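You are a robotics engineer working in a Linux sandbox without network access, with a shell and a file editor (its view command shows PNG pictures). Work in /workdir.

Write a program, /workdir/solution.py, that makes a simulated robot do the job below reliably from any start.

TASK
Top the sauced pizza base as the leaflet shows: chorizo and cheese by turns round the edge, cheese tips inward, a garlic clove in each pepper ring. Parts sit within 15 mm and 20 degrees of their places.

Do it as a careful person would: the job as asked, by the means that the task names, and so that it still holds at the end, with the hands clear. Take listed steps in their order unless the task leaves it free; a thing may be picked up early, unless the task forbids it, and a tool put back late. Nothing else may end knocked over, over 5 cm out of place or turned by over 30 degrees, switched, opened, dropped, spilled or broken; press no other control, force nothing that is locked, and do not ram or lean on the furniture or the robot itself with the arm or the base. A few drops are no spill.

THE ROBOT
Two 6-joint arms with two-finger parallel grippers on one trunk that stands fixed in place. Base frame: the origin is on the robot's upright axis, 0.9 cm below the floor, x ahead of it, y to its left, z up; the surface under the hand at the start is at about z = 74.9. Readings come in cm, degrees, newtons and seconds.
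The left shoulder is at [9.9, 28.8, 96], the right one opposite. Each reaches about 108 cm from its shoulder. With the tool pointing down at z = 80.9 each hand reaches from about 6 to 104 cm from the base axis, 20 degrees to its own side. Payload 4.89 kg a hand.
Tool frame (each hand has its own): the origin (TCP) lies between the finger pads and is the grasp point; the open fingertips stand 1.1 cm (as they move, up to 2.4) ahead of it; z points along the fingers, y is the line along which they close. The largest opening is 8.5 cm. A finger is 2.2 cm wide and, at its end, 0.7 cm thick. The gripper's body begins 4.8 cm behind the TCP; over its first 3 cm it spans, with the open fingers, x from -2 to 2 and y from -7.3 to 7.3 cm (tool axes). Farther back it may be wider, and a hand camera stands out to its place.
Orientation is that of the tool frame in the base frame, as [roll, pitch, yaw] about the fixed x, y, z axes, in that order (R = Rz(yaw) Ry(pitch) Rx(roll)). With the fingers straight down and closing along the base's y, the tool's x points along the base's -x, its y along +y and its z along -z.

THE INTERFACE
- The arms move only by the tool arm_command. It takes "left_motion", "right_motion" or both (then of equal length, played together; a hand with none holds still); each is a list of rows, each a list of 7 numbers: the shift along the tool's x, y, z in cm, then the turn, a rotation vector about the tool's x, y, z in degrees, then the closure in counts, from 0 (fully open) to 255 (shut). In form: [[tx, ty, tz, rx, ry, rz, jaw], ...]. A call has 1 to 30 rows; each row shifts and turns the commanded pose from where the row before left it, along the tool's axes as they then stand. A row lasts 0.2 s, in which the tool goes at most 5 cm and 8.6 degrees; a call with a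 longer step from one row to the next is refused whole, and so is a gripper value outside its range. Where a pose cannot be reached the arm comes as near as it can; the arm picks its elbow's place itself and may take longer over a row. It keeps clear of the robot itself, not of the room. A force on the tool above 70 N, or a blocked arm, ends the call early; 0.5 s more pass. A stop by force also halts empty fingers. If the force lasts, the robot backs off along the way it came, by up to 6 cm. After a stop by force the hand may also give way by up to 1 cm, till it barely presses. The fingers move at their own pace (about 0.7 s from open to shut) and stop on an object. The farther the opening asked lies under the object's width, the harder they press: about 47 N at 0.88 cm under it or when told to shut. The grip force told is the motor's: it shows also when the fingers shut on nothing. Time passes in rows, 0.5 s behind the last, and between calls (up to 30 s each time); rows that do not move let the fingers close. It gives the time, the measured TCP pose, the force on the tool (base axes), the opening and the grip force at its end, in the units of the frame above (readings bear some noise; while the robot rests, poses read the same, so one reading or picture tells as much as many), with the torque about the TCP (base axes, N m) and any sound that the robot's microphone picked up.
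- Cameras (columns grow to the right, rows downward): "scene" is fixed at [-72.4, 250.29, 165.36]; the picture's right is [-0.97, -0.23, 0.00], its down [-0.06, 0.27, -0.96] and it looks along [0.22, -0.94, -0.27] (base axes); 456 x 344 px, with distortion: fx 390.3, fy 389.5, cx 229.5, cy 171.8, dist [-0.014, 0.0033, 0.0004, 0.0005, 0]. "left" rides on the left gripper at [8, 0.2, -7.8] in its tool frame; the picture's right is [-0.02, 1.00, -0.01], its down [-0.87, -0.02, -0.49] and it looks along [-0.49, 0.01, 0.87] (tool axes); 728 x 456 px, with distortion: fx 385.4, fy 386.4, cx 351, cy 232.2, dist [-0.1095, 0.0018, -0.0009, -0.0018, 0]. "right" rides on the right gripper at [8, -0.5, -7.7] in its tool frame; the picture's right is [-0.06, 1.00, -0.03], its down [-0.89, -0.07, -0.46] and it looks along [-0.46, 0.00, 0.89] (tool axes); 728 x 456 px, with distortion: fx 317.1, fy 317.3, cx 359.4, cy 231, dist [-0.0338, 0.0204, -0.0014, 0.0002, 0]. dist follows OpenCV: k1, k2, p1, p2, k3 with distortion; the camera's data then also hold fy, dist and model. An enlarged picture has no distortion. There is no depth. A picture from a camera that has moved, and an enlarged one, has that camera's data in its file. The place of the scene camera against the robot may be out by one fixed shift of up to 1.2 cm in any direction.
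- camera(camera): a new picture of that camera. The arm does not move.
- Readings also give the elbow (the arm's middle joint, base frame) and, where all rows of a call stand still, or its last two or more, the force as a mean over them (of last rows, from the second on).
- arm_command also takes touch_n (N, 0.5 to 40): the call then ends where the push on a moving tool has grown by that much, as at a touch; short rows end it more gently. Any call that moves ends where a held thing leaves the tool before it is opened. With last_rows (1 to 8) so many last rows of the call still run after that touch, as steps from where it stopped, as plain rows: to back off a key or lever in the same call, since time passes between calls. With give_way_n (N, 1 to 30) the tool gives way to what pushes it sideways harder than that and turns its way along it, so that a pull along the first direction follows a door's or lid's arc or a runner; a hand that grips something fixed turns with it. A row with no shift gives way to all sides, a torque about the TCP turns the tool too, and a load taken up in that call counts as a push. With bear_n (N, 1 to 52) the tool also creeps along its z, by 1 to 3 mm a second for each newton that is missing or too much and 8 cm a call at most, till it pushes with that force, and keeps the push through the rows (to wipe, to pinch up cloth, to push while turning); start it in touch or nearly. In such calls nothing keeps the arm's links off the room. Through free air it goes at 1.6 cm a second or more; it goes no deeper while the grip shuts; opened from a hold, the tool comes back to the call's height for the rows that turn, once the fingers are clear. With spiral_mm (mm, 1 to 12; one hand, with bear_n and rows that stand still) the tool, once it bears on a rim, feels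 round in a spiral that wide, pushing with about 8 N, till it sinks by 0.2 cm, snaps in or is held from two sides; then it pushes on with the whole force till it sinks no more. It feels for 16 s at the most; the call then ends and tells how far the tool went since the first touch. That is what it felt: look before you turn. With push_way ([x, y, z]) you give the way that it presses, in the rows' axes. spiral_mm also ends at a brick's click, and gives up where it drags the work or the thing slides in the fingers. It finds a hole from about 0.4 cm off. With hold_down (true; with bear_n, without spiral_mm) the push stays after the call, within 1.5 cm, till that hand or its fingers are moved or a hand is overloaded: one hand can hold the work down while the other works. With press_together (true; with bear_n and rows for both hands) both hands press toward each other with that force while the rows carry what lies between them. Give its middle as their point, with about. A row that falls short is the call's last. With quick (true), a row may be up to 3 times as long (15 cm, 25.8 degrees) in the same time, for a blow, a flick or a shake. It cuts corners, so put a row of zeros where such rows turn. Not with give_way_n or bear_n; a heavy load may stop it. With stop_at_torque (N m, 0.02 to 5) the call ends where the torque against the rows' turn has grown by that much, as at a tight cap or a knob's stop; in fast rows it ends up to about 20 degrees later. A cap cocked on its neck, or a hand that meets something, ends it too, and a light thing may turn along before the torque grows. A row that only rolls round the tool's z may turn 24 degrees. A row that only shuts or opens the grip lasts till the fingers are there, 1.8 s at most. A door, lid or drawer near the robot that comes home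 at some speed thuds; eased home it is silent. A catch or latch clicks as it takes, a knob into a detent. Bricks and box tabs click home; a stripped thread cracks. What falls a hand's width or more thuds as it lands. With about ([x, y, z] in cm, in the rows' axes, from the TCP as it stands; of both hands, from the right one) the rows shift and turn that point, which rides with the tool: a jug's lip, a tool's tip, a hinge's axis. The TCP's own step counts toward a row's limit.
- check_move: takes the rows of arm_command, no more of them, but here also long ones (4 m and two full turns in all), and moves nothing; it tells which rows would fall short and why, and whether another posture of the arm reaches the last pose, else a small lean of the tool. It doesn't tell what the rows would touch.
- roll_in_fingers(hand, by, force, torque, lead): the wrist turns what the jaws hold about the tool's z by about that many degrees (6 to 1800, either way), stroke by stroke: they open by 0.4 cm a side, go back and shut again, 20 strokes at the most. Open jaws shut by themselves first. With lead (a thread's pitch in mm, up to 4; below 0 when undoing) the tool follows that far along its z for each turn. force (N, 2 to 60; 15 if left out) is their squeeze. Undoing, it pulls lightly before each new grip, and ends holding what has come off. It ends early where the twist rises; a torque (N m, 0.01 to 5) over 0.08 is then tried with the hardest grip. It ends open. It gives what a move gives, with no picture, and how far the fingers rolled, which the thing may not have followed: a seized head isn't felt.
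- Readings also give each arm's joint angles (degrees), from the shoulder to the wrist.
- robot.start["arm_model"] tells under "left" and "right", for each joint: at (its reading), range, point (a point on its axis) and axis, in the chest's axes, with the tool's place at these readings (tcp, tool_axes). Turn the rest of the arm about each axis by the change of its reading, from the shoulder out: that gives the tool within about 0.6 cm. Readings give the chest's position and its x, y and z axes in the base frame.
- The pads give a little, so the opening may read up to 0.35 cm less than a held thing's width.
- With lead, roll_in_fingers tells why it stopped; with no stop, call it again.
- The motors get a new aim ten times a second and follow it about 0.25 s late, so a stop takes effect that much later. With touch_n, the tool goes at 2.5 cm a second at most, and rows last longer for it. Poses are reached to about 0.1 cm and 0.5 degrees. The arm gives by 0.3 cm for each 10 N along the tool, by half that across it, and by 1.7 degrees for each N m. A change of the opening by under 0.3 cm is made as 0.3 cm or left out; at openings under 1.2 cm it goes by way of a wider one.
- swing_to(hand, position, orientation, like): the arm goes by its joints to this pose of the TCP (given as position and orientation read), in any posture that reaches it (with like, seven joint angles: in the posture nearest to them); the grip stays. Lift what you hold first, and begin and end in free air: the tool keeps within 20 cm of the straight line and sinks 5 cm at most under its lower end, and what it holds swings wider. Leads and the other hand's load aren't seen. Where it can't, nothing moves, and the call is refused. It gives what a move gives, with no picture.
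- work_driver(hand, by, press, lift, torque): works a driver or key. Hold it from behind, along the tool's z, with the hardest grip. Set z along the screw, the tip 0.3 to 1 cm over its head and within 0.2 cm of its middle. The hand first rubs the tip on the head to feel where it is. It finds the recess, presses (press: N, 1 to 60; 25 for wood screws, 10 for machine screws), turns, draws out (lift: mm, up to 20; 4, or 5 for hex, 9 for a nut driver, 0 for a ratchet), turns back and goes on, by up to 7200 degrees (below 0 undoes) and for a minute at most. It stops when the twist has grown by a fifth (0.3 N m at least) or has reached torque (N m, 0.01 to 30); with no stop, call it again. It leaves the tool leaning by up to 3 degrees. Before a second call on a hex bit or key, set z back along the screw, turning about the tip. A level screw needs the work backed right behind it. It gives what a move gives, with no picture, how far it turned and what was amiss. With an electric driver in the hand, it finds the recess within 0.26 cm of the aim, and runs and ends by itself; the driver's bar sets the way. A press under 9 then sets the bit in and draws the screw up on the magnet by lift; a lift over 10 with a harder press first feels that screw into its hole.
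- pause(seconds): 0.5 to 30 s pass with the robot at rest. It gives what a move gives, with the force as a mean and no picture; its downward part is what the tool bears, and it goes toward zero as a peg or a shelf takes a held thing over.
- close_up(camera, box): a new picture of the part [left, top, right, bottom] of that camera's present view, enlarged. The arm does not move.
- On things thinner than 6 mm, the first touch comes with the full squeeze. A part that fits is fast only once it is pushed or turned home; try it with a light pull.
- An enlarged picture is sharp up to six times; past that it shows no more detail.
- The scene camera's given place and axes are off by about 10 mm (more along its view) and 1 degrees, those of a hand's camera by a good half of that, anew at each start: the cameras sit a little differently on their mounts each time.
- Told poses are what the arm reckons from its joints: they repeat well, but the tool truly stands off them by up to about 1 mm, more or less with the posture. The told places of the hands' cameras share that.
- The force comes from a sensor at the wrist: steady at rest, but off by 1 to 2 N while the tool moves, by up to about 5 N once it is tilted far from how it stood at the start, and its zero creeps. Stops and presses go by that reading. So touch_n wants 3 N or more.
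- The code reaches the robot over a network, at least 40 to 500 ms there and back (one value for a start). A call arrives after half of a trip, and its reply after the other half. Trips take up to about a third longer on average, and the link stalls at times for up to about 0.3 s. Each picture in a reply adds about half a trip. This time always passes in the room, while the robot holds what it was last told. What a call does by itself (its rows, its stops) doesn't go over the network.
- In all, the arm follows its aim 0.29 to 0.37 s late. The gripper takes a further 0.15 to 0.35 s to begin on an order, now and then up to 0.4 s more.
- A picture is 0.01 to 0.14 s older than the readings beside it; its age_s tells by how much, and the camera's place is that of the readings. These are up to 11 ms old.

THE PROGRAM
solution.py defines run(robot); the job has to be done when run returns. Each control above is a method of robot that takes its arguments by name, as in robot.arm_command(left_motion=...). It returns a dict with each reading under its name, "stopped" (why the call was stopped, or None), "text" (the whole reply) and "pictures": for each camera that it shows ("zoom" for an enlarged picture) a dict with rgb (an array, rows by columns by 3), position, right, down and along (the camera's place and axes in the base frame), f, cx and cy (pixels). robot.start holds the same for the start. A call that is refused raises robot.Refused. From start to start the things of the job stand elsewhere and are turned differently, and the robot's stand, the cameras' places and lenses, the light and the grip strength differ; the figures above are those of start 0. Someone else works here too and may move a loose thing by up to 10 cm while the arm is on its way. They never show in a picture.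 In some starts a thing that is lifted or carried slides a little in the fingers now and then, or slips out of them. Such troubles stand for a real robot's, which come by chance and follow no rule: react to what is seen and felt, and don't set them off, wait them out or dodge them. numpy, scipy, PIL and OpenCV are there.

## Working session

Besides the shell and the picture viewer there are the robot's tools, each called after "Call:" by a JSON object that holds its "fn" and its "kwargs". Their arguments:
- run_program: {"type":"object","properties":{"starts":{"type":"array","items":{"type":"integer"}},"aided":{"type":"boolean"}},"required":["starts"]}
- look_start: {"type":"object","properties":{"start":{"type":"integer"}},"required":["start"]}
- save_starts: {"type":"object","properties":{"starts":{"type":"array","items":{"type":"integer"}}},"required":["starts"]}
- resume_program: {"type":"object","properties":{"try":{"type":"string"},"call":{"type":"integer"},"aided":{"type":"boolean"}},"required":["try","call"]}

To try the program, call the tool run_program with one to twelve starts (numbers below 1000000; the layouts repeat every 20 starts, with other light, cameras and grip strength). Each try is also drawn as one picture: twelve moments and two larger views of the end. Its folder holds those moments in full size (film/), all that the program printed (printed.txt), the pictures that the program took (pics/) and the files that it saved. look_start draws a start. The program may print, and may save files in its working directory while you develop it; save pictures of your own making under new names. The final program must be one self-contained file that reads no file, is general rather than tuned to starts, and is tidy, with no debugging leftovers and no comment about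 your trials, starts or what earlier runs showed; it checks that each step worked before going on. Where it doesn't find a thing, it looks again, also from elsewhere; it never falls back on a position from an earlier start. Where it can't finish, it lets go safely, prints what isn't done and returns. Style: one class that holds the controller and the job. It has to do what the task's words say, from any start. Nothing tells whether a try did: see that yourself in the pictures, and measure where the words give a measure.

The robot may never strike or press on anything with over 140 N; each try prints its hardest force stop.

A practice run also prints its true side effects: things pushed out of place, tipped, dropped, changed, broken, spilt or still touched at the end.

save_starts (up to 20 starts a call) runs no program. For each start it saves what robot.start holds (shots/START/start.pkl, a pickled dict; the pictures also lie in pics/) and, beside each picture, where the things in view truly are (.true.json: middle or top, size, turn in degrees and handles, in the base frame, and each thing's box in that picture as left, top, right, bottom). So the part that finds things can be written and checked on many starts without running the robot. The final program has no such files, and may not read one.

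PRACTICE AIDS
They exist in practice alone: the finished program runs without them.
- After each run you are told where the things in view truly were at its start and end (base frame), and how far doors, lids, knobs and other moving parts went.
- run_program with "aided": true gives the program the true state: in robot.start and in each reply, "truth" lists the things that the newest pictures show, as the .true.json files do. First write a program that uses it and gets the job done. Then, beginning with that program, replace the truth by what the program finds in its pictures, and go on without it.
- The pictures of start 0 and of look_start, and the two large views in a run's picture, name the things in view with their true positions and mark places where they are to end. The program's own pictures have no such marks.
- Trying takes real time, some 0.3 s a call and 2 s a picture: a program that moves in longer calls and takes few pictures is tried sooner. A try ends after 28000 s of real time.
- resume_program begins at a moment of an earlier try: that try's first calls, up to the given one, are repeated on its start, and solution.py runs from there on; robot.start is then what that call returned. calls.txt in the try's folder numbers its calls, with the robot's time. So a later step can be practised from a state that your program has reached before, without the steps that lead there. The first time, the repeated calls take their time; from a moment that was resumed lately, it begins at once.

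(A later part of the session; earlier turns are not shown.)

```bash
cd /workdir && wc -l dev/p*.py && cat dev/mk.sh && cat dev/p1_geo.py
```

```text
  263 dev/p1_geo.py
  676 dev/p2_vision.py
  391 dev/p3_ctl.py
  322 dev/p4_job.py
 1652 total
cd /workdir/dev; cat p[0-9]_*.py "$@" | grep -v "#DEV" > ../solution.py; python3 -c "exec(open('/workdir/solution.py').read())"
"""Top a sauced pizza base as its leaflet shows.

Lengths are in cm, angles in degrees and forces in newtons, all in the robot's base frame.
The toppings' shapes are given for a sauce disc of radius SAUCE_RADIUS and scale with it.
"""
from functools import lru_cache, partial
from itertools import combinations, product
from types import SimpleNamespace

import cv2
import numpy as np
from scipy.ndimage import gaussian_filter, gaussian_filter1d
from scipy.optimize import least_squares
from scipy.spatial import ConvexHull
from scipy.spatial.transform import Rotation

SIDE = {"left": 1, "right": -1}
UP = np.array([0.0, 0.0, 1.0])
COMPASS = np.array([(np.cos(angle), np.sin(angle), 0.0) for angle in np.arange(8) * np.pi / 4])
FINGERS_DOWN = np.diag([-1.0, 1.0, -1.0])
WORK_AREA = (24.0, -72.0, 122.0, 72.0)
RELIEF_DENSITY = 8
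NOMINAL_TABLE = 74.9
WIDE_OPEN = 8.5
FREE_SIGHT = np.array([-np.sin(0.3), 0.0, np.cos(0.3)])
JOINT_SHELL = 7.0 * Rotation.create_group("I").apply([0.6, 0.0, 0.8])

SAUCE_RADIUS = 13.0
SAUCE_HEIGHT = 1.27
PAN_RADIUS = 15.0
CRUST_HEIGHT = 1.5
PAN_PROFILE = ((13.2, SAUCE_HEIGHT), (14.0, SAUCE_HEIGHT + CRUST_HEIGHT), (14.5, 3.35), (PAN_RADIUS, 3.35))
BOARD_HEIGHT = 1.2
# The leaflet, in units of its width: (right, up the sheet) from the middle of its lower edge.
LEAFLET_SLOPE = 60.0
LEAFLET_LENGTH = 0.73
LEAFLET_DISCS = np.array([(-0.36, 0.46), (-0.12, 0.46), (0.12, 0.46), (0.36, 0.46),
                          (-0.36, 0.151), (-0.12, 0.146), (0.12, 0.174), (0.36, 0.164)])
LEAFLET_DISC_SIZES = np.array([(0.095, 0.078)] * 7 + [(0.095, 0.095)])
LEAFLET_ICONS = np.array([(-0.041, 0.612), (0.199, 0.612), (0.439, 0.612), (-0.281, 0.302), (-0.041, 0.302)])
INNER_CIRCLE, OUTER_CIRCLE = 4.67, 10.4

RINGS, FIRM = ("green ring", "yellow ring"), ("cheese", "garlic")
THICKNESS = {"chorizo": 0.8, "cheese": 0.9, "garlic": 1.2, "green ring": 0.9, "yellow ring": 0.9}
# How much narrower than the topping the fingers are set. Rings, which a grip from outside
# would snap, are held by spreading the fingers inside them.
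SQUEEZE = {"chorizo": 0.2, "cheese": 0.15, "garlic": 0.17, "green ring": -0.35, "yellow ring": -0.35}
# Laying these a little toward the middle leaves room for the fingers at the cheese's ends.
INSET = {"chorizo": 0.0, "cheese": 0.3, "garlic": 0.25, "green ring": 0.25, "yellow ring": 0.25}
SYMMETRY = {"chorizo": 15, "cheese": 360, "garlic": 360, "green ring": 90, "yellow ring": 90}
PLACE_TOLERANCE, TURN_TOLERANCE = 1.0, 14.0
SEEN, SURE = 0.2, 0.3
HOVER = 4.5
PAD_WIDTH, PAD_THICKNESS = 2.2, 0.725

# Ways to hold a topping: (closing direction, point between the pads' middles, cost) in its own frame.
RING_GRIPS = [(angle, (0, 0), 0) for angle in (45, 135)] + [(angle, (0, 0), 6) for angle in (9, 81, 99, 171)]
GRIPS = {"chorizo": [(angle, (0, 0), 0) for angle in range(0, 180, 15)],
         "cheese": [(0, (0, 0), 0)] + [(angle, (1.6, 0), 60) for angle in (90, 75, 105)],
         "garlic": [(90 + angle, (-0.1, 0), 1.4 * abs(angle)) for angle in (0, -15, 15, -30, 30)] + [(2, (0, 0.24), 50)],
         "green ring": RING_GRIPS, "yellow ring": RING_GRIPS}
# Free room beside the closed fingers, and what it costs to have no more than that.
ROOM_COSTS = ((1.3, 0), (0.9, 2), (0.65, 5), (0.45, 11), (0.3, 24), (0.15, 50))
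REGRASP_COST = 35
ROLLING_RADIUS, MOST_ROLLS = 0.78, 6


# Camera places for the left hand; the right hand's are mirrored.
SWEEP = ((36, 40, 10, 0), (58, 42, 9, 0), (79, 44, 15, 3), (68, 24, 30, 14), (58, 16, 10, 0), (36, 12, 10, 0))
SWEEP_SHIFTS = ((0, 0, 0), (4, -6, -3), (-4, 7, -6))
CALIBRATION_VIEWS = (((-24, 4, 29), -30), ((-2, 22, 30), 60), ((-6, -18, 32), -110),
                     ((-12, 20, 30), -120), ((-14, -16, 30), 50), ((3, 4, 25), -20))


# ---------------------------------------------------------------- geometry

def unit(vectors):
    return vectors / np.linalg.norm(vectors, axis=-1, keepdims=True)


def heading(angle):
    """Level unit vectors at these angles from the x axis."""
    angle = np.radians(angle)
    return np.stack([np.cos(angle), np.sin(angle), np.zeros_like(angle)], axis=-1)


def bearing(vector):
    return np.degrees(np.arctan2(vector[..., 1], vector[..., 0]))


def wrap(angle, period=360.0):
    return (angle + period / 2) % period - period / 2


def turn(rotation_vector):
    return Rotation.from_rotvec(rotation_vector, degrees=True).as_matrix()


def swing(start, end):
    """Rotation vector of the shortest turn from one direction to another."""
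    axis = np.cross(start, end)
    sine = np.linalg.norm(axis)
    return axis / max(sine, 1e-12) * np.degrees(np.arctan2(sine, np.dot(start, end)))


def tilt(axes):
    """How far a frame's z axis is off the vertical."""
    return np.degrees(np.arccos(min(abs(axes[2, 2]), 1.0)))


def apart(first, second):
    """Distance as seen from above."""
    return np.linalg.norm(np.asarray(first)[..., :2] - np.asarray(second)[..., :2], axis=-1)


def level_grid(area, z, density):
    """Points of a level plane; rows run along y and columns along x."""
    x, y = np.meshgrid(area[0] + np.arange(round((area[2] - area[0]) * density)) / density,
                       area[1] + np.arange(round((area[3] - area[1]) * density)) / density)
    return np.dstack([x, y, np.full_like(x, z)]).astype(np.float32)


def height_at(relief, points):
    """The heights that a map of the work area gives under these points."""
    cells = np.round((points[..., :2] - WORK_AREA[:2]) * RELIEF_DENSITY).astype(int)
    cells = np.clip(cells, 0, np.array(relief.shape[::-1]) - 1)
    return relief[cells[..., 1], cells[..., 0]]


def climb(score, starts, spread, rounds=10, count=40, shrink=0.8):
    """Raise score(rows of parameters) from each start by a narrowing random search.

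    Returns the results and their scores, the best first.
    """
    noise = np.random.default_rng(0)
    best = np.array(starts, float, ndmin=2)
    rows, size = np.arange(len(best))[:, None], best.shape[1]
    blend = best
    for step in range(rounds):
        trials = blend[:, None] + noise.normal(size=(len(best), count, size)) * spread * shrink ** step
        trials[:, 0], trials[:, 1] = best, blend
        scores = score(trials.reshape(-1, size)).reshape(len(best), count)
        leaders = trials[rows, np.argsort(-scores, axis=1)[:, :count // 8]]
        best, blend = leaders[:, 0], leaders.mean(axis=1)
    order = np.argsort(-scores.max(axis=1))
    return best[order], scores.max(axis=1)[order]


def closure(gap):
    return float(255 * (1 - np.clip(gap / WIDE_OPEN, 0, 1)))


def fingertip(gap):
    """How far the fingertips stand ahead of the TCP; their links swing on an arc."""
    return np.sqrt(5.75 ** 2 - (gap / 2 - 0.57) ** 2) - 3.3


def finger_boxes(gap):
    """Pads, finger links and knuckles as boxes (low corner, high corner) in the tool frame."""
    tip, boxes = fingertip(gap), []
    for side in (-1, 1):
        for half_width, inner, outer, top, bottom in ((PAD_WIDTH / 2, 0.0, PAD_THICKNESS, 3.9, 0.0),
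                                                      (1.4, 0.7, 1.5, 3.9, 1.8),
                                                      (2.0, 0.0, 3.1, 8.0, 3.7)):
            low, high = sorted((side * (gap / 2 + inner), side * (gap / 2 + outer)))
            boxes.append(((-half_width, low, tip - top), (half_width, high, tip - bottom)))
    return boxes


def box_points(low, high, spacing):
    """Points all over the faces of a box."""
    lines = [np.linspace(a, b, int(np.ceil((b - a) / spacing)) + 1) for a, b in zip(low, high)]
    points = np.stack(np.meshgrid(*lines), axis=-1).reshape(-1, 3)
    return points[(np.isclose(points, low) | np.isclose(points, high)).any(axis=1)]


@lru_cache(maxsize=256)
def hand_points(gap, margin):
    """The hand's outside in the tool frame, widened sideways by the margin."""
    body = [((-4.2, -6.6, -9.5), (4.2, 6.6, -6.0)), ((-4.5, -4.5, -20.0), (4.5, 4.5, -7.0)),
            ((4.0, -3.5, -13.0), (12.0, 3.5, -6.0))]
    wider = np.array([margin, margin, 0.0])
    boxes = zip(finger_boxes(gap) + body, [0.3, 0.7, 1.0] * 2 + [2.0] * 3)
    return np.vstack([box_points(low - wider, high + wider, spacing) for (low, high), spacing in boxes])


def tool_axes(yaw, lean=(0.0, 0.0, 0.0)):
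    """The tool turned about the vertical and then leant by a level rotation vector."""
    return turn(lean) @ turn(UP * yaw) @ FINGERS_DOWN


def above(pose):
    """The pose from which the hand comes down to this one, square to its closing direction."""
    position, axes = pose
    return position + HOVER * unit(UP - axes[2, 1] * axes[:, 1]), axes


# ---------------------------------------------------------------- cameras

def make_view(pictures, camera, hand, fingers):
    """A picture with its camera; `told` keeps the camera's place before calibration."""
    picture = pictures[camera]
    eye = np.array(picture["position"], float)
    axes = np.array([picture["right"], picture["down"], picture["along"]], float)
    return SimpleNamespace(
        camera=camera, hand=hand, eye=eye, axes=axes, told=(eye, axes),
        rgb=np.ascontiguousarray(picture["rgb"], np.float32),
        focal=np.array([picture["f"], picture.get("fy", picture["f"])]),
        centre=np.array([picture["cx"], picture["cy"]]),
        dist=np.array(picture.get("dist", np.zeros(5)), float),
        fingers=fingers, clear=np.ones(picture["rgb"].shape[:2], np.uint8))


def remounted(view, error):
    """The view with the shift and turn of the camera on its mount taken into account."""
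    eye, axes = view.told
    return SimpleNamespace(**{**vars(view), "eye": eye + error[:3] @ axes,
                              "axes": turn(error[3:]) @ axes})


def project(view, points):
    local = (points - view.eye) @ view.axes.T
    flat = np.clip(local[..., :2] / np.maximum(local[..., 2:], 1e-3), -1.5, 1.5)
    x, y = flat[..., 0], flat[..., 1]
    k1, k2, p1, p2, k3 = view.dist
    square = x * x + y * y
    capped = np.minimum(square, 2.5)
    radial = 1 + capped * (k1 + capped * (k2 + capped * k3))
    bent = np.stack([x * radial + 2 * p1 * x * y + p2 * (square + 2 * x * x),
                     y * radial + 2 * p2 * x * y + p1 * (square + 2 * y * y)], axis=-1)
    return bent * view.focal + view.centre


def cast(eye, directions, z):
    """Where rays from the eye meet the level z."""
    return eye + directions * (z - eye[2]) / directions[..., 2:]


def sample(view, points):
    """The colours seen at a grid of points, and whether each point is in clear view."""
    pixels = project(view, points).astype(np.float32)
    colours = cv2.remap(view.rgb, pixels, None, cv2.INTER_LINEAR,
                        borderMode=cv2.BORDER_REPLICATE)
    ahead = unit(points - view.eye) @ view.axes[2] > 0.58
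    return colours, (cv2.remap(view.clear, pixels, None, cv2.INTER_NEAREST) > 0) & ahead


def hide(view, corners, margin):
    """Mark the part of the view that a convex body with these corners covers."""
    corners = np.asarray(corners, float)
    shares = np.linspace(0, 0.5, 4)[:, None, None, None]
    points = (corners[:, None] * shares + corners[None] * (1 - shares)).reshape(-1, 3)
    points = points[(points - view.eye) @ view.axes[2] > 0.5]
    if len(points) > 2:
        hull = cv2.convexHull(project(view, points).astype(np.int32))
        cv2.fillConvexPoly(view.clear, hull, 0)
        cv2.polylines(view.clear, [hull], True, 0, int(2 * np.radians(margin) * view.focal[0]) + 1)


def log_colour(colours):
    """Differences of this depend little on the light and on the camera's colour cast."""
    return np.log(colours + np.float32(15))
```

```bash
cd /workdir && cat dev/p4_job.py
```

```text
    def fit(self, guess, views, search):
        return fit_topping(guess, views, self.pizza, self.ground, search)

    def examine(self, guess):
        """Measure a topping and its loose neighbours from near by; None where it isn't there."""
        hand = max(SIDE, key=lambda hand: SIDE[hand] * guess.centre[1] + 16 * (hand not in self.parked))
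        views = self.look_twice(hand, guess.centre)
        if not views:
            return None
        for index, other in enumerate(self.loose):
            if all(sample(view, body_points(other, self.pizza.scale)[None])[1].all() for view in views):
                self.loose[index] = self.fit(other, views, "thorough")
        piece = self.fit(guess, views, "thorough")
        return piece if piece.score > SURE else None

    def still_there(self, hand, piece):
        """Whether a topping lies as measured; a doubt that a second measuring has settled doesn't count."""
        if any(matches(piece, earlier, 0.25) for earlier in self.doubted):
            return True
        seen = self.fit(piece, [self.look(hand, piece.centre)], "level")
        if seen.score > SEEN and matches(seen, piece, 0.45):
            return True
        self.doubted.append(piece)
        return False

    # ------------------------------------------------------------ picking and placing

    def rate_hold(self, hand, pose, width):
        """The cost of holding something at this tool pose, and the free room beside the fingers."""
        lean = tilt(pose[1])
        if lean > 55 or not (self.reaches(hand, *pose) and self.reaches(hand, *above(pose))):
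            return np.inf, 0
        cost = (lean / 14) ** 2 + 0.03 * self.posture(hand, *pose).roll
        for room, price in ROOM_COSTS:
            depth = self.hand_intrusion(hand, pose, width + room, room / 2)
            if depth < 0:
                return cost + price, room
        return (cost + 120 + 100 * depth if depth < 1.3 else np.inf), room

    def plan(self, piece, goals):
        """The cheapest hand and grasp that take the topping to one of the goals, or None."""
        best, lowest = None, np.inf
        for grasp, hand in product(grasps(piece.kind, self.pizza.scale), SIDE):
            if grasp.cost >= lowest:
                break
            pick = (piece.centre + piece.axes @ grasp.position, piece.axes @ grasp.axes)
            cost, pick_room = self.rate_hold(hand, pick, grasp.width)
            cost += grasp.cost + 5 * (hand in self.parked) + max(0, -15 - SIDE[hand] * piece.centre[1])
            cost += 40 * sum(apart(position, pick[0]) < 2 and abs(axes[:, 1] @ pick[1][:, 1]) > 0.93
                             for position, axes in self.failed_grasps)
            for goal in goals:
                if cost + goal.cost < lowest:
                    put = (goal.centre + goal.axes @ grasp.position, goal.axes @ grasp.axes)
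                    put_cost, put_room = self.rate_hold(hand, put, grasp.width)
                    if cost + goal.cost + put_cost < lowest:
                        lowest = cost + goal.cost + put_cost
                        best = SimpleNamespace(hand=hand, grasp=grasp, goal=goal, cost=lowest,
                                               pick=pick, pick_room=pick_room, put=put, put_room=put_room)
        return best

    def misses(self, piece):
        return sum(apart(position, piece.centre) < 2.5 for position, _ in self.failed_grasps)

    def holds(self, plan):
        """Whether the hand has the topping: a firm one by feel, a soft one also by sight."""
        hand, grasp, kind = plan.hand, plan.grasp, plan.goal.kind
        felt = self.reading[f"{hand}_grasp_force"] > 0.8
        if felt or kind in FIRM:
            return felt
        position, axes = self.pose(hand)
        axes = axes @ grasp.axes.T
        held = topping(kind, position - axes @ grasp.position, axes)
        return self.fit(held, [self.look(hand, held.centre, 3.5)], "level").score > SEEN

    def grip(self, piece, plan):
        """Close the fingers gently, a little tighter after each miss; on a firm topping, till they feel it."""
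        hand = plan.hand
        self.set_gap(hand, plan.grasp.width - SQUEEZE[piece.kind] * (1 + 0.25 * min(self.misses(piece), 3)))
        for _ in range(2):
            if piece.kind in FIRM and self.reading[f"{hand}_grasp_force"] < 1.5:
                self.set_gap(hand, self.gap[hand] - 0.31)

    def pick_up(self, piece, plan):
        """Take the topping and lift it; False where it has moved or the grasp missed."""
        hand, room = plan.hand, max(plan.pick_room, 0.45)
        self.gap[hand] = loose_gap(plan.grasp, room + 1.0)
        if self.travel(hand, above(plan.pick)):
            if not self.still_there(hand, piece):
                return False
            self.set_gap(hand, loose_gap(plan.grasp, room))
            if self.lower(hand, plan.pick) < 0.3:
                self.grip(piece, plan)
                self.holding = plan
            self.lift(hand)
            if self.holding and self.holds(plan):
                return True
            if self.holding:
                self.put_down(plan, plan.pick, room)
        self.failed_grasps.append(plan.pick)
        return False

    def let_go(self, room):
        self.set_gap(self.holding.hand, loose_gap(self.holding.grasp, np.clip(0.6 * room, 0.2, 0.7)))
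        self.holding = None

    def put_down(self, plan, pose, room):
        """Lower what the hand holds to the pose, or onto what stops it earlier, and let go."""
        hand = plan.hand
        if self.lower(hand, pose) > 0.1:
            position, axes = self.pose(hand)
            self.follow(hand, [(position + 0.1 * UP, axes)] * 2)
        self.let_go(room)
        self.lift(hand)

    def carry(self, plan, pose):
        """Bring what the hand holds over the pose; False where it slipped out or didn't get there."""
        for _ in range(3):
            arrived = self.travel(plan.hand, above(pose))
            if not self.holds(plan):
                self.let_go(1.0)
                return False
            if arrived:
                return True
        return False

    def overturned(self, piece):
        return piece.roll != 0 and self.rolls < MOST_ROLLS

    def roll_over(self, piece):
        """Roll a clove onto its proper face under the fingertips; False where it has no room for that."""
        scale, gap = self.pizza.scale, 0.3
        foot = np.r_[piece.centre[:2], height_at(self.ground, piece.centre)]
        way = np.sign(piece.roll) * heading(bearing(piece.axes[:, 0]) + 90)
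        arc = way * ROLLING_RADIUS * scale * np.radians(min(abs(piece.roll), 150))
        height = scale * np.ptp(CLOVE @ turn((piece.roll, 0, 0))[2])
        start = foot + UP * (height + 0.2 + fingertip(gap)) - arc / 2
        if np.ptp(height_at(self.relief, foot + arc / 2 + np.linspace(0, 3, 7)[:, None, None] * COMPASS)) > 0.1:
            return False
        for hand, twin in product(sorted(SIDE, key=self.parked.__contains__), (0, 180)):
            axes = tool_axes(wrap(bearing(way), 180) + twin)
            first, last = (start, axes), (start + 2 * arc, axes)
            if all(self.rate_hold(hand, pose, gap)[0] < 30 for pose in (first, last)):
                self.gap[hand] = gap
                self.rolls += 1
                if self.travel(hand, above(first)) and self.lower(hand, first) < 0.4:
                    self.follow(hand, [self.pose(hand)] * 10, bear_n=4)
                    here = self.pose(hand)
                    self.follow(hand, self.line(hand, here, (here[0] + 2 * arc, axes), 0.11), bear_n=4)
                    piece.centre = piece.centre + arc
                self.lift(hand)
                return True
        return False

    # ------------------------------------------------------------ the job

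    def as_drawn(self, place, inset=0.0, spin=0):
        """The place's topping as the leaflet has it, but set in toward the middle and turned by so much."""
        yaw = self.pizza.yaw + place.angle
        offset = (place.radius - inset) * heading(yaw) + UP * THICKNESS[place.kind] / 2
        return topping(place.kind, self.pizza.centre + self.pizza.scale * offset, turn(UP * (yaw + spin)),
                       place=place, cost=0)

    def goal(self, place, spin):
        """Where to lay the place's topping; a clove goes in the middle of its ring."""
        goal = self.as_drawn(place, INSET[place.kind], spin)
        for ring in self.places:
            if place.kind == "garlic" and ring.kind in RINGS and ring.angle == place.angle and ring.piece:
                goal.centre[:2] = ring.piece.centre[:2]
        return goal

    def open_places(self, kind):
        return [place for place in self.places if place.kind == kind and not place.piece]

    def plan_transfer(self, piece):
        """A plan to lay the topping in an open place, or on a free spot from where that is easier."""
        kind = piece.kind
        goals = [self.goal(place, spin) for place in self.open_places(kind) for spin in range(0, 360, SYMMETRY[kind])]
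        direct = None if self.overturned(piece) else self.plan(piece, goals)
        spot = self.free_spot(self.spots_before_pan())
        if spot is None or direct and direct.cost < REGRASP_COST + 15:
            return direct
        rests = []
        for yaw in range(0, SYMMETRY[kind], 60):
            rest = topping(kind, spot + UP * THICKNESS[kind] * self.pizza.scale / 2, turn(UP * yaw),
                           piece.roll, place=None)
            onward = self.plan(rest, goals)
            if onward:
                rest.cost = REGRASP_COST + onward.cost
                rests.append(rest)
        return self.plan(piece, rests + ([direct.goal] if direct else []))

    def book(self, piece):
        """Enter a topping in the open place that it fills; False where it fills none."""
        for place in self.open_places(piece.kind):
            if matches(piece, self.as_drawn(place), PLACE_TOLERANCE) and not self.overturned(piece):
                place.piece = piece
                return True
        return False

    def check_topping(self, guess, views):
        """See how a topping lies, and book it to its place or with the loose ones; False where it is gone."""
        piece = self.fit(guess, views, "level")
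        if piece.score < SURE or not self.book(piece):
            piece = self.examine(piece if piece.score > SURE else guess)
            if piece and not self.book(piece):
                self.loose.append(piece)
        self.map_table()
        return piece is not None

    def deliver(self, piece, plan):
        """Lay what the hand holds at its goal, or back if the base has moved; False where it got lost."""
        hand, goal, radius = plan.hand, plan.goal, SAUCE_RADIUS * self.pizza.scale
        if self.carry(plan, plan.put) and (
                not goal.place or sauce_in_place(self.look(hand), self.pizza.centre, radius, 0.7)):
            self.put_down(plan, plan.put, plan.put_room)
            self.set_gap(hand, loose_gap(plan.grasp, 3.0))
            return self.check_topping(goal, [self.look(hand, goal.centre)])
        if self.holding and self.carry(plan, plan.pick):
            self.put_down(plan, plan.pick, plan.pick_room)
            self.loose.append(piece)
            self.inspect()
            return True
        if self.holding:
            raise RuntimeError("the arm is blocked")
        return False

    def transfer(self, piece):
        """Take a topping toward its place; whatever goes wrong, the model shows what is left to do."""
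        self.map_table()
        if self.overturned(piece) and self.roll_over(piece):
            self.loose.append(piece)
            return
        plan = self.plan_transfer(piece)
        if plan is None:
            self.failed_grasps.append((piece.centre, np.zeros((3, 3))))
        if plan is None or not self.pick_up(piece, plan):
            self.loose.append(piece)
        elif not self.deliver(piece, plan):
            self.failed_grasps.append(plan.pick)
            self.inspect()
            self.search()

    def search(self):
        """Look the whole table over again, from other places than the last time."""
        self.searches += 1
        self.take_stock(self.sweep(SWEEP_SHIFTS[self.searches % len(SWEEP_SHIFTS)]))

    def next_topping(self, kind):
        """Take a topping of this kind off the list of loose ones and measure it; None if none is left."""
        def rank(piece):
            on_pan = piece.score > SURE and apart(piece.centre, self.pizza.centre) < PAN_RADIUS * self.pizza.scale
            return piece.score + on_pan - 0.05 * self.misses(piece)

        def could_be(piece):
            return piece.kind == kind or piece.score < SURE and {piece.kind, kind} == {"cheese", "garlic"}

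        for _ in range(4):
            guess = max(filter(could_be, self.loose), key=rank, default=None)
            if guess is None:
                break
            self.loose = [piece for piece in self.loose if piece is not guess]
            piece = self.examine(topping(kind, guess.centre, guess.axes))
            if piece:
                return piece
            self.mistaken.append(guess)
        return None

    def lay(self, kind):
        """Fill the places of one of the leaflet's steps."""
        fruitless = 0
        for _ in range(8 + 3 * len(self.open_places(kind))):
            if not self.open_places(kind) or fruitless > len(SWEEP_SHIFTS):
                break
            piece = self.next_topping(kind)
            fruitless = 0 if piece else fruitless + 1
            if piece is None:
                self.search()
            elif not self.book(piece):
                self.transfer(piece)
            self.map_table()

    def inspect(self):
        """Measure the base and all that lies on it again."""
        views = self.locate_pizza()
        for place in self.places:
            if place.piece:
                piece, place.piece = place.piece, None
                self.check_topping(piece, views)

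    def work(self):
        for hand in SIDE:
            self.park(hand)
        self.survey()
        self.read_leaflet()
        self.locate_pizza()
        for kind in self.order + 2 * self.order:
            if self.open_places(kind):
                self.lay(kind)
                self.inspect()

    def finish(self):
        """Set down what is still held, clear the hands and tell what isn't done."""
        if self.holding:
            position, axes = self.pose(self.holding.hand)
            self.put_down(self.holding, (np.r_[position[:2], self.table + 2], axes), 1.0)
        for hand in SIDE:
            self.park(hand)
        missing = [place.kind for place in self.places if not place.piece]
        if missing or not self.places:
            print("Not done; still to be laid:", ", ".join(missing) or "all toppings")
        else:
            print("The pizza is topped as the leaflet shows.")


def run(robot):
    topper = PizzaTopper(robot)
    try:
        topper.work()
    except (RuntimeError, robot.Refused) as trouble:
        print("Stopped:", trouble)
    topper.finish()
```

```bash
cd /workdir && cat dev/p3_ctl.py
```

```text
# ---------------------------------------------------------------- the robot and its job

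class PizzaTopper:
    """Drives both arms, keeps a model of the table, and lays the toppings one by one."""

    def __init__(self, robot):
        self.robot = robot
        self.reading = robot.start
        self.gap = dict.fromkeys(SIDE, WIDE_OPEN)
        self.camera_error = {hand: np.zeros(6) for hand in SIDE}
        self.grey = {camera: np.zeros(3) for camera in (*SIDE, "zoom")}
        self.mount = {}
        for hand in SIDE:
            position, axes = self.pose(hand)
            view = make_view(robot.start["pictures"], hand, hand, [])
            self.mount[hand] = (view, (view.eye - position) @ axes, view.axes @ axes)
        self.parked = set()
        self.table = NOMINAL_TABLE
        self.pizza = self.leaflet = self.drawn_crust = None
        self.boards, self.loose, self.places, self.order = [], [], [], []
        self.mistaken, self.doubted, self.failed_grasps = [], [], []
        self.holding = None
        self.searches = self.rolls = 0
        self.map_table()

    # ------------------------------------------------------------ the arms

    def pose(self, hand):
        axes = Rotation.from_euler("xyz", self.reading[f"{hand}_orientation"], degrees=True).as_matrix()
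        return np.array(self.reading[f"{hand}_position"], float), axes

    def posture(self, hand, position, axes):
        """How the arm stands at a tool pose: its heading, its wrist joints, and whether it gets there."""
        model = self.robot.start["arm_model"][hand]
        joints = np.array(model["point"]) + self.robot.start["chest position"]
        reach = np.linalg.norm(np.cross(np.diff(joints[2:5], axis=0), model["axis"][1]), axis=1).sum()
        sideways = (joints[5] - joints[0]) @ model["axis"][1]
        flange = np.subtract(model["tcp"], model["point"][5])
        length = abs(flange @ model["axis"][6])
        wrist = position - length * axes[:, 2]
        azimuth = bearing(wrist - joints[0]) - np.degrees(np.arcsin(sideways / max(apart(wrist, joints[0]), 20)))
        across = heading(azimuth + 90)
        forward = unit(np.cross(axes[:, 2], across))
        knee = wrist - forward * np.sqrt(flange @ flange - length ** 2)
        stretch = np.hypot((knee - joints[0]) @ heading(azimuth), knee[2] - joints[0, 2])
        roll = np.degrees(np.arccos(np.clip(-axes[:, 0] @ forward, -1, 1)))
        return SimpleNamespace(azimuth=azimuth, roll=roll, stretch=stretch,
                               joints=np.array([wrist, knee, knee - sideways * across]),
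                               spare=min(reach - 0.4 - stretch, stretch - 16))

    def reaches(self, hand, position, axes):
        posture = self.posture(hand, position, axes)
        return posture.spare > 0.3 and posture.roll < 160

    def within_reach(self, hand, position, axes):
        """The pose, shifted along the arm's heading till the arm gets there."""
        for _ in range(6):
            posture = self.posture(hand, position, axes)
            if posture.spare > -0.02:
                break
            position = position + heading(posture.azimuth) * posture.spare * np.sign(posture.stretch - 50)
        return position, axes

    def line(self, hand, start, end, step=4.0):
        """Poses from start to end, one for each row; the wrist keeps off its end stops."""
        def coordinates(position, axes):
            lean = swing(-UP, axes[:, 2])
            azimuth = self.posture(hand, position, axes).azimuth
            return np.r_[position, azimuth + wrap(bearing(turn(-lean) @ -axes[:, 0]) - azimuth), lean]

        first, last = coordinates(*start), coordinates(*end)
        change = last - first
        rows = max(1, int(np.ceil(max(np.linalg.norm(change[:3]) / step, np.linalg.norm(change[3:]) / 7.0))))
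        return [self.within_reach(hand, row[:3], tool_axes(row[3], row[4:]))
                for row in np.linspace(first, last, rows + 1)[1:]]

    def follow(self, hand, poses, **options):
        """Move through the poses; False where the robot stopped on the way."""
        position, axes = self.pose(hand)
        counts, rows = closure(self.gap[hand]), []
        for next_position, next_axes in poses:
            twist = Rotation.from_matrix(axes.T @ next_axes).as_rotvec(degrees=True)
            parts = int(max(np.linalg.norm(twist) / 8.5, np.linalg.norm(next_position - position) / 4.9)) + 1
            for part in range(parts):
                shift = (next_position - position) @ axes @ turn(twist * part / parts)
                rows.append([*(shift / parts).tolist(), *(twist / parts).tolist(), counts])
            position, axes = next_position, next_axes
        for first in range(0, len(rows), 30):
            self.reading = self.robot.arm_command(**{f"{hand}_motion": rows[first:first + 30]}, **options)
            if self.reading["stopped"]:
                return False
        return True

    def set_gap(self, hand, gap):
        if gap != self.gap[hand]:
            self.gap[hand] = gap
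            self.reading = self.robot.arm_command(**{f"{hand}_motion": [[0, 0, 0, 0, 0, 0, closure(gap)]] * 2})

    def intrusion(self, points):
        """How far the lowest of these points lies under the top of what stands on the table."""
        return (height_at(self.relief, points) - points[..., 2]).max(axis=-1)

    def hand_intrusion(self, hand, pose, gap, margin):
        position, axes = pose
        wrist = self.posture(hand, *pose).joints[:, None] + JOINT_SHELL
        return max(self.intrusion(position + hand_points(round(gap, 2), margin) @ axes.T),
                   self.intrusion(wrist.reshape(-1, 3)))

    def route(self, hand, goal):
        """The lowest way to the goal that clears everything: straight, or up, across and down."""
        start = self.pose(hand)

        def worst(poses, margin, headroom):
            return max(self.hand_intrusion(hand, pose, self.gap[hand], margin) for pose in poses) + headroom

        direct = self.line(hand, start, goal)
        best = (worst([start] + direct, 1.5, 2.0), direct)
        lowest = max(start[0][2], goal[0][2])
        front = self.leaflet[0] - 12 if self.leaflet is not None else WORK_AREA[2]
        for z, limit in product(np.arange(lowest, max(lowest, self.table + 34) + 1, 1.5), (WORK_AREA[2], front)):
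            if best[0] < 0:
                break
            first, last = (self.within_reach(hand, np.r_[position[:2], z], axes) for position, axes in (start, goal))
            bends = [(np.minimum(position, (limit, np.inf, np.inf)), axes)
                     for position, axes in (first, last) if position[0] > limit]
            stops = [start, first, *bends, last, goal]
            up, *across, down = (self.line(hand, *leg) for leg in zip(stops, stops[1:]))
            across = sum(across, [])
            risk = max(worst(across, 1.5, 2.0), worst(up + down, 0.1, -0.3))
            best = min(best, (risk, up + across + down), key=lambda way: way[0])
        return best[1]

    def travel(self, hand, goal):
        """Bring a hand to a pose through free air, with the other hand out of the way."""
        for other in SIDE.keys() - {hand}:
            self.park(other)
        self.parked.discard(hand)
        arrived = self.follow(hand, self.route(hand, goal) + [goal] * 2)
        return arrived and np.linalg.norm(self.pose(hand)[0] - goal[0]) < 1.0

    def park(self, hand):
        if hand not in self.parked:
            self.parked.add(hand)
            self.follow(hand, self.route(hand, (np.array([42.0, 54.0 * SIDE[hand], 106.0]), tool_axes(0))))

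    def lower(self, hand, goal):
        """Go straight to the goal below, slowly at the end, till a touch; tells the way left."""
        start = self.pose(hand)
        near = (goal[0] + 1.2 * unit(start[0] - goal[0]), goal[1])
        self.follow(hand, self.line(hand, start, near, 0.4) + self.line(hand, near, goal, 0.12), touch_n=4)
        return self.pose(hand)[0][2] - goal[0][2]

    def lift(self, hand, height=HOVER):
        position, axes = self.pose(hand)
        heights = [*np.linspace(0.3, 1.2, 3), *np.linspace(1.2, height, 4)[1:], height, height]
        return self.follow(hand, [(position + rise * UP, axes) for rise in heights])

    # ------------------------------------------------------------ the cameras

    def aim(self, hand, eye, target, yaw=0.0):
        """The tool pose that has the camera at `eye` and the target in view beside the fingers."""
        upright = tool_axes(yaw)
        axes = turn(swing(upright @ FREE_SIGHT, unit(np.subtract(target, eye)))) @ upright
        return eye - axes @ self.mount[hand][1], axes

    def prepare(self, view):
        """The calibrated view, with what the fingers cover marked."""
        view = remounted(view, self.camera_error[view.hand])
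        view.clear, view.grey = np.ones_like(view.clear), self.grey[view.camera]
        for corners in view.fingers:
            hide(view, corners, 2.0 if self.camera_error[view.hand].any() else 5.0)
        return view

    def look(self, hand, target=None, radius=4.5):
        """A new picture; with a target, an enlarged one of that radius round it."""
        position, axes = self.pose(hand)
        if target is None:
            camera, reply = hand, self.robot.camera(camera=hand)
        else:
            lens, offset, camera_axes = self.mount[hand]
            lens.told = (position + axes @ offset, camera_axes @ axes.T)
            lens = remounted(lens, self.camera_error[hand])
            size = np.array(lens.rgb.shape[1::-1])
            half = radius * lens.focal[1] / max((target - lens.eye) @ lens.axes[2], 1.0)
            half = size * np.clip(half / size[1], 0.07, 0.49)
            middle = np.clip(project(lens, target), half, size - 1 - half)
            box = [int(edge) for edge in (*(middle - half), *(middle + half))]
            camera, reply = "zoom", self.robot.close_up(camera=hand, box=box)
        fingers = [position + np.array(list(product(*zip(*box)))) @ axes.T
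                   for box in finger_boxes(min(self.reading[f"{hand}_finger_gap"], WIDE_OPEN))]
        return self.prepare(make_view(reply["pictures"], camera, hand, fingers))

    def look_from(self, hand, eye, target, yaw=0.0, radius=None):
        """A picture of the target from this place, or from as near to it as the hand gets."""
        self.gap[hand] = WIDE_OPEN
        for back in range(0, 40, 2):
            pose = self.aim(hand, eye - back * heading(-20.0 * SIDE[hand]), target, yaw)
            if self.posture(hand, *pose).spare > 2 and self.hand_intrusion(hand, pose, WIDE_OPEN, 1.5) < -3:
                break
        self.travel(hand, pose)
        return self.look(hand) if radius is None else self.look(hand, target, radius)

    def look_twice(self, hand, target):
        """Two enlarged pictures of a spot from well apart, along lines of sight that are free."""
        self.gap[hand] = WIDE_OPEN
        here, axes = self.pose(hand)
        spots = target + np.vstack([2.2 * COMPASS, np.zeros(3)])
        present = float(np.clip(bearing(-axes[:, 0]), -100, 100))
        options = []
        for distance, slant, azimuth, yaw in product((24, 33, 42), (10, 22, 34), range(0, 360, 30),
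                                                     (present, 0.0)):
            sight = heading(float(azimuth)) * np.sin(np.radians(slant)) + UP * np.cos(np.radians(slant))
            pose = self.aim(hand, target + distance * sight, target, yaw)
            lean = tilt(pose[1])
            if lean < 40 and self.reaches(hand, *pose) and self.hand_intrusion(hand, pose, WIDE_OPEN, 1.5) < -3:
                blocked = (self.intrusion(spots[:, None] + np.arange(2.0, distance)[:, None] * sight) > 0).mean()
                cost = 60 * blocked + 0.4 * distance + 0.1 * lean + 0.4 * abs(slant - 22) + 0.03 * abs(yaw - present)
                options.append((cost, sight, pose))
        if len(options) < 2:
            return []
        pair = min(combinations(options, 2),
                   key=lambda two: two[0][0] + two[1][0] + 250 * max(0, two[0][1] @ two[1][1] - 0.8))
        views = []
        for _, _, pose in sorted(pair, key=lambda option: np.linalg.norm(option[2][0] - here)):
            self.travel(hand, pose)
            views.append(self.look(hand, target, 6.5))
        return views

    # ------------------------------------------------------------ the model of the table

    def laid(self):
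        return [place.piece for place in self.places if place.piece]

    def map_table(self):
        """Draw how high things stand: `ground` without the toppings, `relief` with them."""
        def cells(points):
            return np.round((points[:, :2] - WORK_AREA[:2]) * RELIEF_DENSITY).astype(np.int32)

        def add(loops, height):
            covered = cv2.fillPoly(np.zeros(relief.shape, np.uint8), loops, 1) > 0
            relief[covered] = np.maximum(relief[covered], height)

        grid = level_grid(WORK_AREA, self.table, RELIEF_DENSITY)
        relief = grid[..., 2].copy()
        for board in self.boards:
            add([cells(board)], self.table + BOARD_HEIGHT)
        if self.pizza is not None:
            pan = np.interp(apart(grid, self.pizza.centre) / self.pizza.scale, *zip(*PAN_PROFILE), right=0)
            relief = np.maximum(relief, self.table + pan * self.pizza.scale)
        self.ground = relief.copy()
        if self.leaflet is not None:
            away, width = heading(self.leaflet[3]), self.leaflet[4]
            depth = (grid - self.leaflet[:3]) @ away
            beside = abs((grid - self.leaflet[:3]) @ np.cross(away, UP)) > width / 2 + 0.2
            slope = np.radians(LEAFLET_SLOPE)
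            height = np.clip((depth + 0.4) * np.tan(slope), 0, LEAFLET_LENGTH * width * np.sin(slope) + 0.5)
            relief = np.maximum(relief, self.table + np.where(depth > 0.46 * width, 100, height * ~beside))
        for piece in self.laid() + [piece for piece in self.loose if piece.score > SURE]:
            body = body_points(piece, self.pizza.scale)
            hole = cells(piece.centre + self.pizza.scale * RING_HOLE @ piece.axes.T)
            add([cv2.convexHull(cells(body))[:, 0]] + [hole] * (piece.kind in RINGS), body[:, 2].max())
        self.relief = relief

    def sweep(self, shift):
        """Pictures of the whole table and of what stands behind it."""
        views = []
        for hand in sorted(SIDE, key=self.parked.__contains__):
            for x, y, ahead, inward in SWEEP:
                eye = np.array([x, y * SIDE[hand], NOMINAL_TABLE + 40]) + np.multiply(shift, (1, SIDE[hand], 1))
                views.append(self.look_from(hand, eye, eye + (ahead, -inward * SIDE[hand], -40)))
            if self.leaflet is not None:
                views += self.look_beside_leaflet(hand)
        return views

    def look_beside_leaflet(self, hand):
        corner = on_leaflet(self.leaflet, (-0.5 * SIDE[hand], 0))
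        frame = np.array([heading(self.leaflet[3]), heading(self.leaflet[3] + 90 * SIDE[hand]), UP])
        return [self.look_from(hand, corner + eye @ frame, corner + (11, 7, 0) @ frame)
                for eye in ((-7, 3, 33), (-3, 17, 30))]

    def free_spot(self, spots):
        """Of these points on a flat top, the one with the most free room round it, or None."""
        circles = np.arange(0.0, 8.1, 0.5)[:, None, None] * heading(np.arange(0.0, 360.0, 6.0))
        room = [np.r_[self.intrusion(spot + circles) > 0.3, True].argmax() for spot in spots]
        return spots[int(np.argmax(room))] if max(room, default=0) > 7 else None

    def spots_before_pan(self):
        centre = np.r_[self.pizza.centre[:2], self.table]
        return [centre + turn(UP * self.leaflet[3]) @ (-back, aside * side, 0)
                for aside, side, back in product(range(0, 22, 3), (-1, 1), (22, 25, 28))]

    def touch_table(self):
        """Find the table's height with the fingertips at a bare spot."""
        hand = "right"
        spot = self.free_spot(self.spots_before_pan())
        if spot is None:
            return
        self.gap[hand] = 1.5
        level, axes = spot + UP * fingertip(self.gap[hand]), tool_axes(0)
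        if not self.travel(hand, (level + UP * HOVER, axes)):
            return
        self.lower(hand, (level + UP * 0.9, axes))
        if not self.follow(hand, self.line(hand, self.pose(hand), (level - UP * 0.9, axes), 0.07), touch_n=3):
            self.table = self.pose(hand)[0][2] - fingertip(self.gap[hand]) + 0.03
        self.lift(hand)

    def balance(self, views):
        """Take the bare table's colour as grey for each camera that took these views."""
        grid = level_grid((40, -55, 100, 55), self.table, 1)
        bare = self.intrusion(grid[:, :, None] + 1.5 * COMPASS) < 0.1
        for camera in {view.camera for view in views}:
            seen = [sample(view, grid) for view in views if view.camera == camera]
            colours = np.vstack([log_colour(colours[clear & bare]) for colours, clear in seen])
            if len(colours):
                self.grey[camera][:] = np.median(colours, axis=0)

    def take_stock(self, views):
        """Find the leaflet, the boards and the loose toppings in views of the whole table."""
        leaflet = find_leaflet(views, self.table)
        if leaflet is not None:
            self.leaflet = leaflet
        for view in views:
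            hide(view, leaflet_corners(self.leaflet), 0.3)
        self.boards = find_boards(views, self.table, self.pizza)
        self.map_table()
        self.balance(views)
        self.loose = find_toppings(views, self.pizza, self.ground, self.laid())
        for piece, ghost in product(self.loose, self.mistaken):
            if piece.kind == ghost.kind and apart(piece.centre, ghost.centre) < 1.0:
                piece.score *= 0.5
        self.map_table()

    def survey(self):
        """Find the pizza base and the leaflet, calibrate the cameras and map the table."""
        views, of_pan = [], []
        for shift in SWEEP_SHIFTS:
            views += self.sweep(shift)
            sauce, self.leaflet = spot_sauce(views, self.table + SAUCE_HEIGHT), find_leaflet(views, self.table)
            if sauce is not None and self.leaflet is not None:
                break
        else:
            raise RuntimeError("the pizza base or the leaflet is nowhere to be seen")
        self.map_table()
        for hand in reversed(SIDE):
            views += self.look_beside_leaflet(hand)
            for offset, yaw in CALIBRATION_VIEWS:
                eye = sauce[0] + np.multiply(offset, (1, SIDE[hand], 1))
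                of_pan.append(self.look_from(hand, eye, sauce[0], yaw * SIDE[hand]))
        for touched in (False, True):
            *sauce, self.camera_error = calibrate(views + of_pan, *sauce, self.table if touched else None)
            self.pizza = SimpleNamespace(centre=sauce[0], scale=sauce[1] / SAUCE_RADIUS, yaw=self.leaflet[3])
            self.table = sauce[0][2] - SAUCE_HEIGHT * self.pizza.scale
            self.take_stock([self.prepare(view) for view in views])
            if not touched:
                self.touch_table()

    def read_leaflet(self):
        hand, width = "right", self.leaflet[4]
        facing = unit(UP * 0.8 - heading(self.leaflet[3]))
        middle, from_above = on_leaflet(self.leaflet, [(0.05, 0.46), LEAFLET_DISCS[-1]])
        self.order = read_order(self.look_from(hand, middle + 42 * facing, middle, radius=0.33 * width), self.leaflet)
        view = self.look_from(hand, from_above + 32 * facing, from_above, radius=0.13 * width)
        self.places, self.drawn_crust = read_pattern(view, self.leaflet)

    def locate_pizza(self):
        """Measure where the base stands and how it is turned; gives the pictures taken for it."""
        hand = min(SIDE, key=self.parked.__contains__)
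        centre, radius = self.pizza.centre, SAUCE_RADIUS * self.pizza.scale
        for _ in range(3):
            views = [self.look_from(hand, centre + (-7, aside * SIDE[hand], 41), centre, radius=1.27 * radius)
                     for aside in (-7, 9)]
            if all(sauce_in_place(view, centre, radius, 1.5) for view in views):
                break
            sauce = spot_sauce([self.look(hand)], centre[2])
            if sauce is not None:
                centre = sauce[0]
        centre = centre_sauce(views, centre, radius)
        if centre is None:
            raise RuntimeError("the pizza base is nowhere to be seen")
        ridge = centre + UP * CRUST_HEIGHT * self.pizza.scale + radius * CRUST_BAND
        waves = sum(crust_waves(*sample(view, ridge)) for view in views)
        yaw = crust_turn(waves, self.drawn_crust, self.pizza.yaw)
        spin = turn(UP * (yaw - self.pizza.yaw))
        for piece in self.laid():
            piece.centre, piece.axes = centre + spin @ (piece.centre - self.pizza.centre), spin @ piece.axes
        self.pizza.centre, self.pizza.yaw = centre, yaw
        self.map_table()
        self.balance(views)
        return views
```

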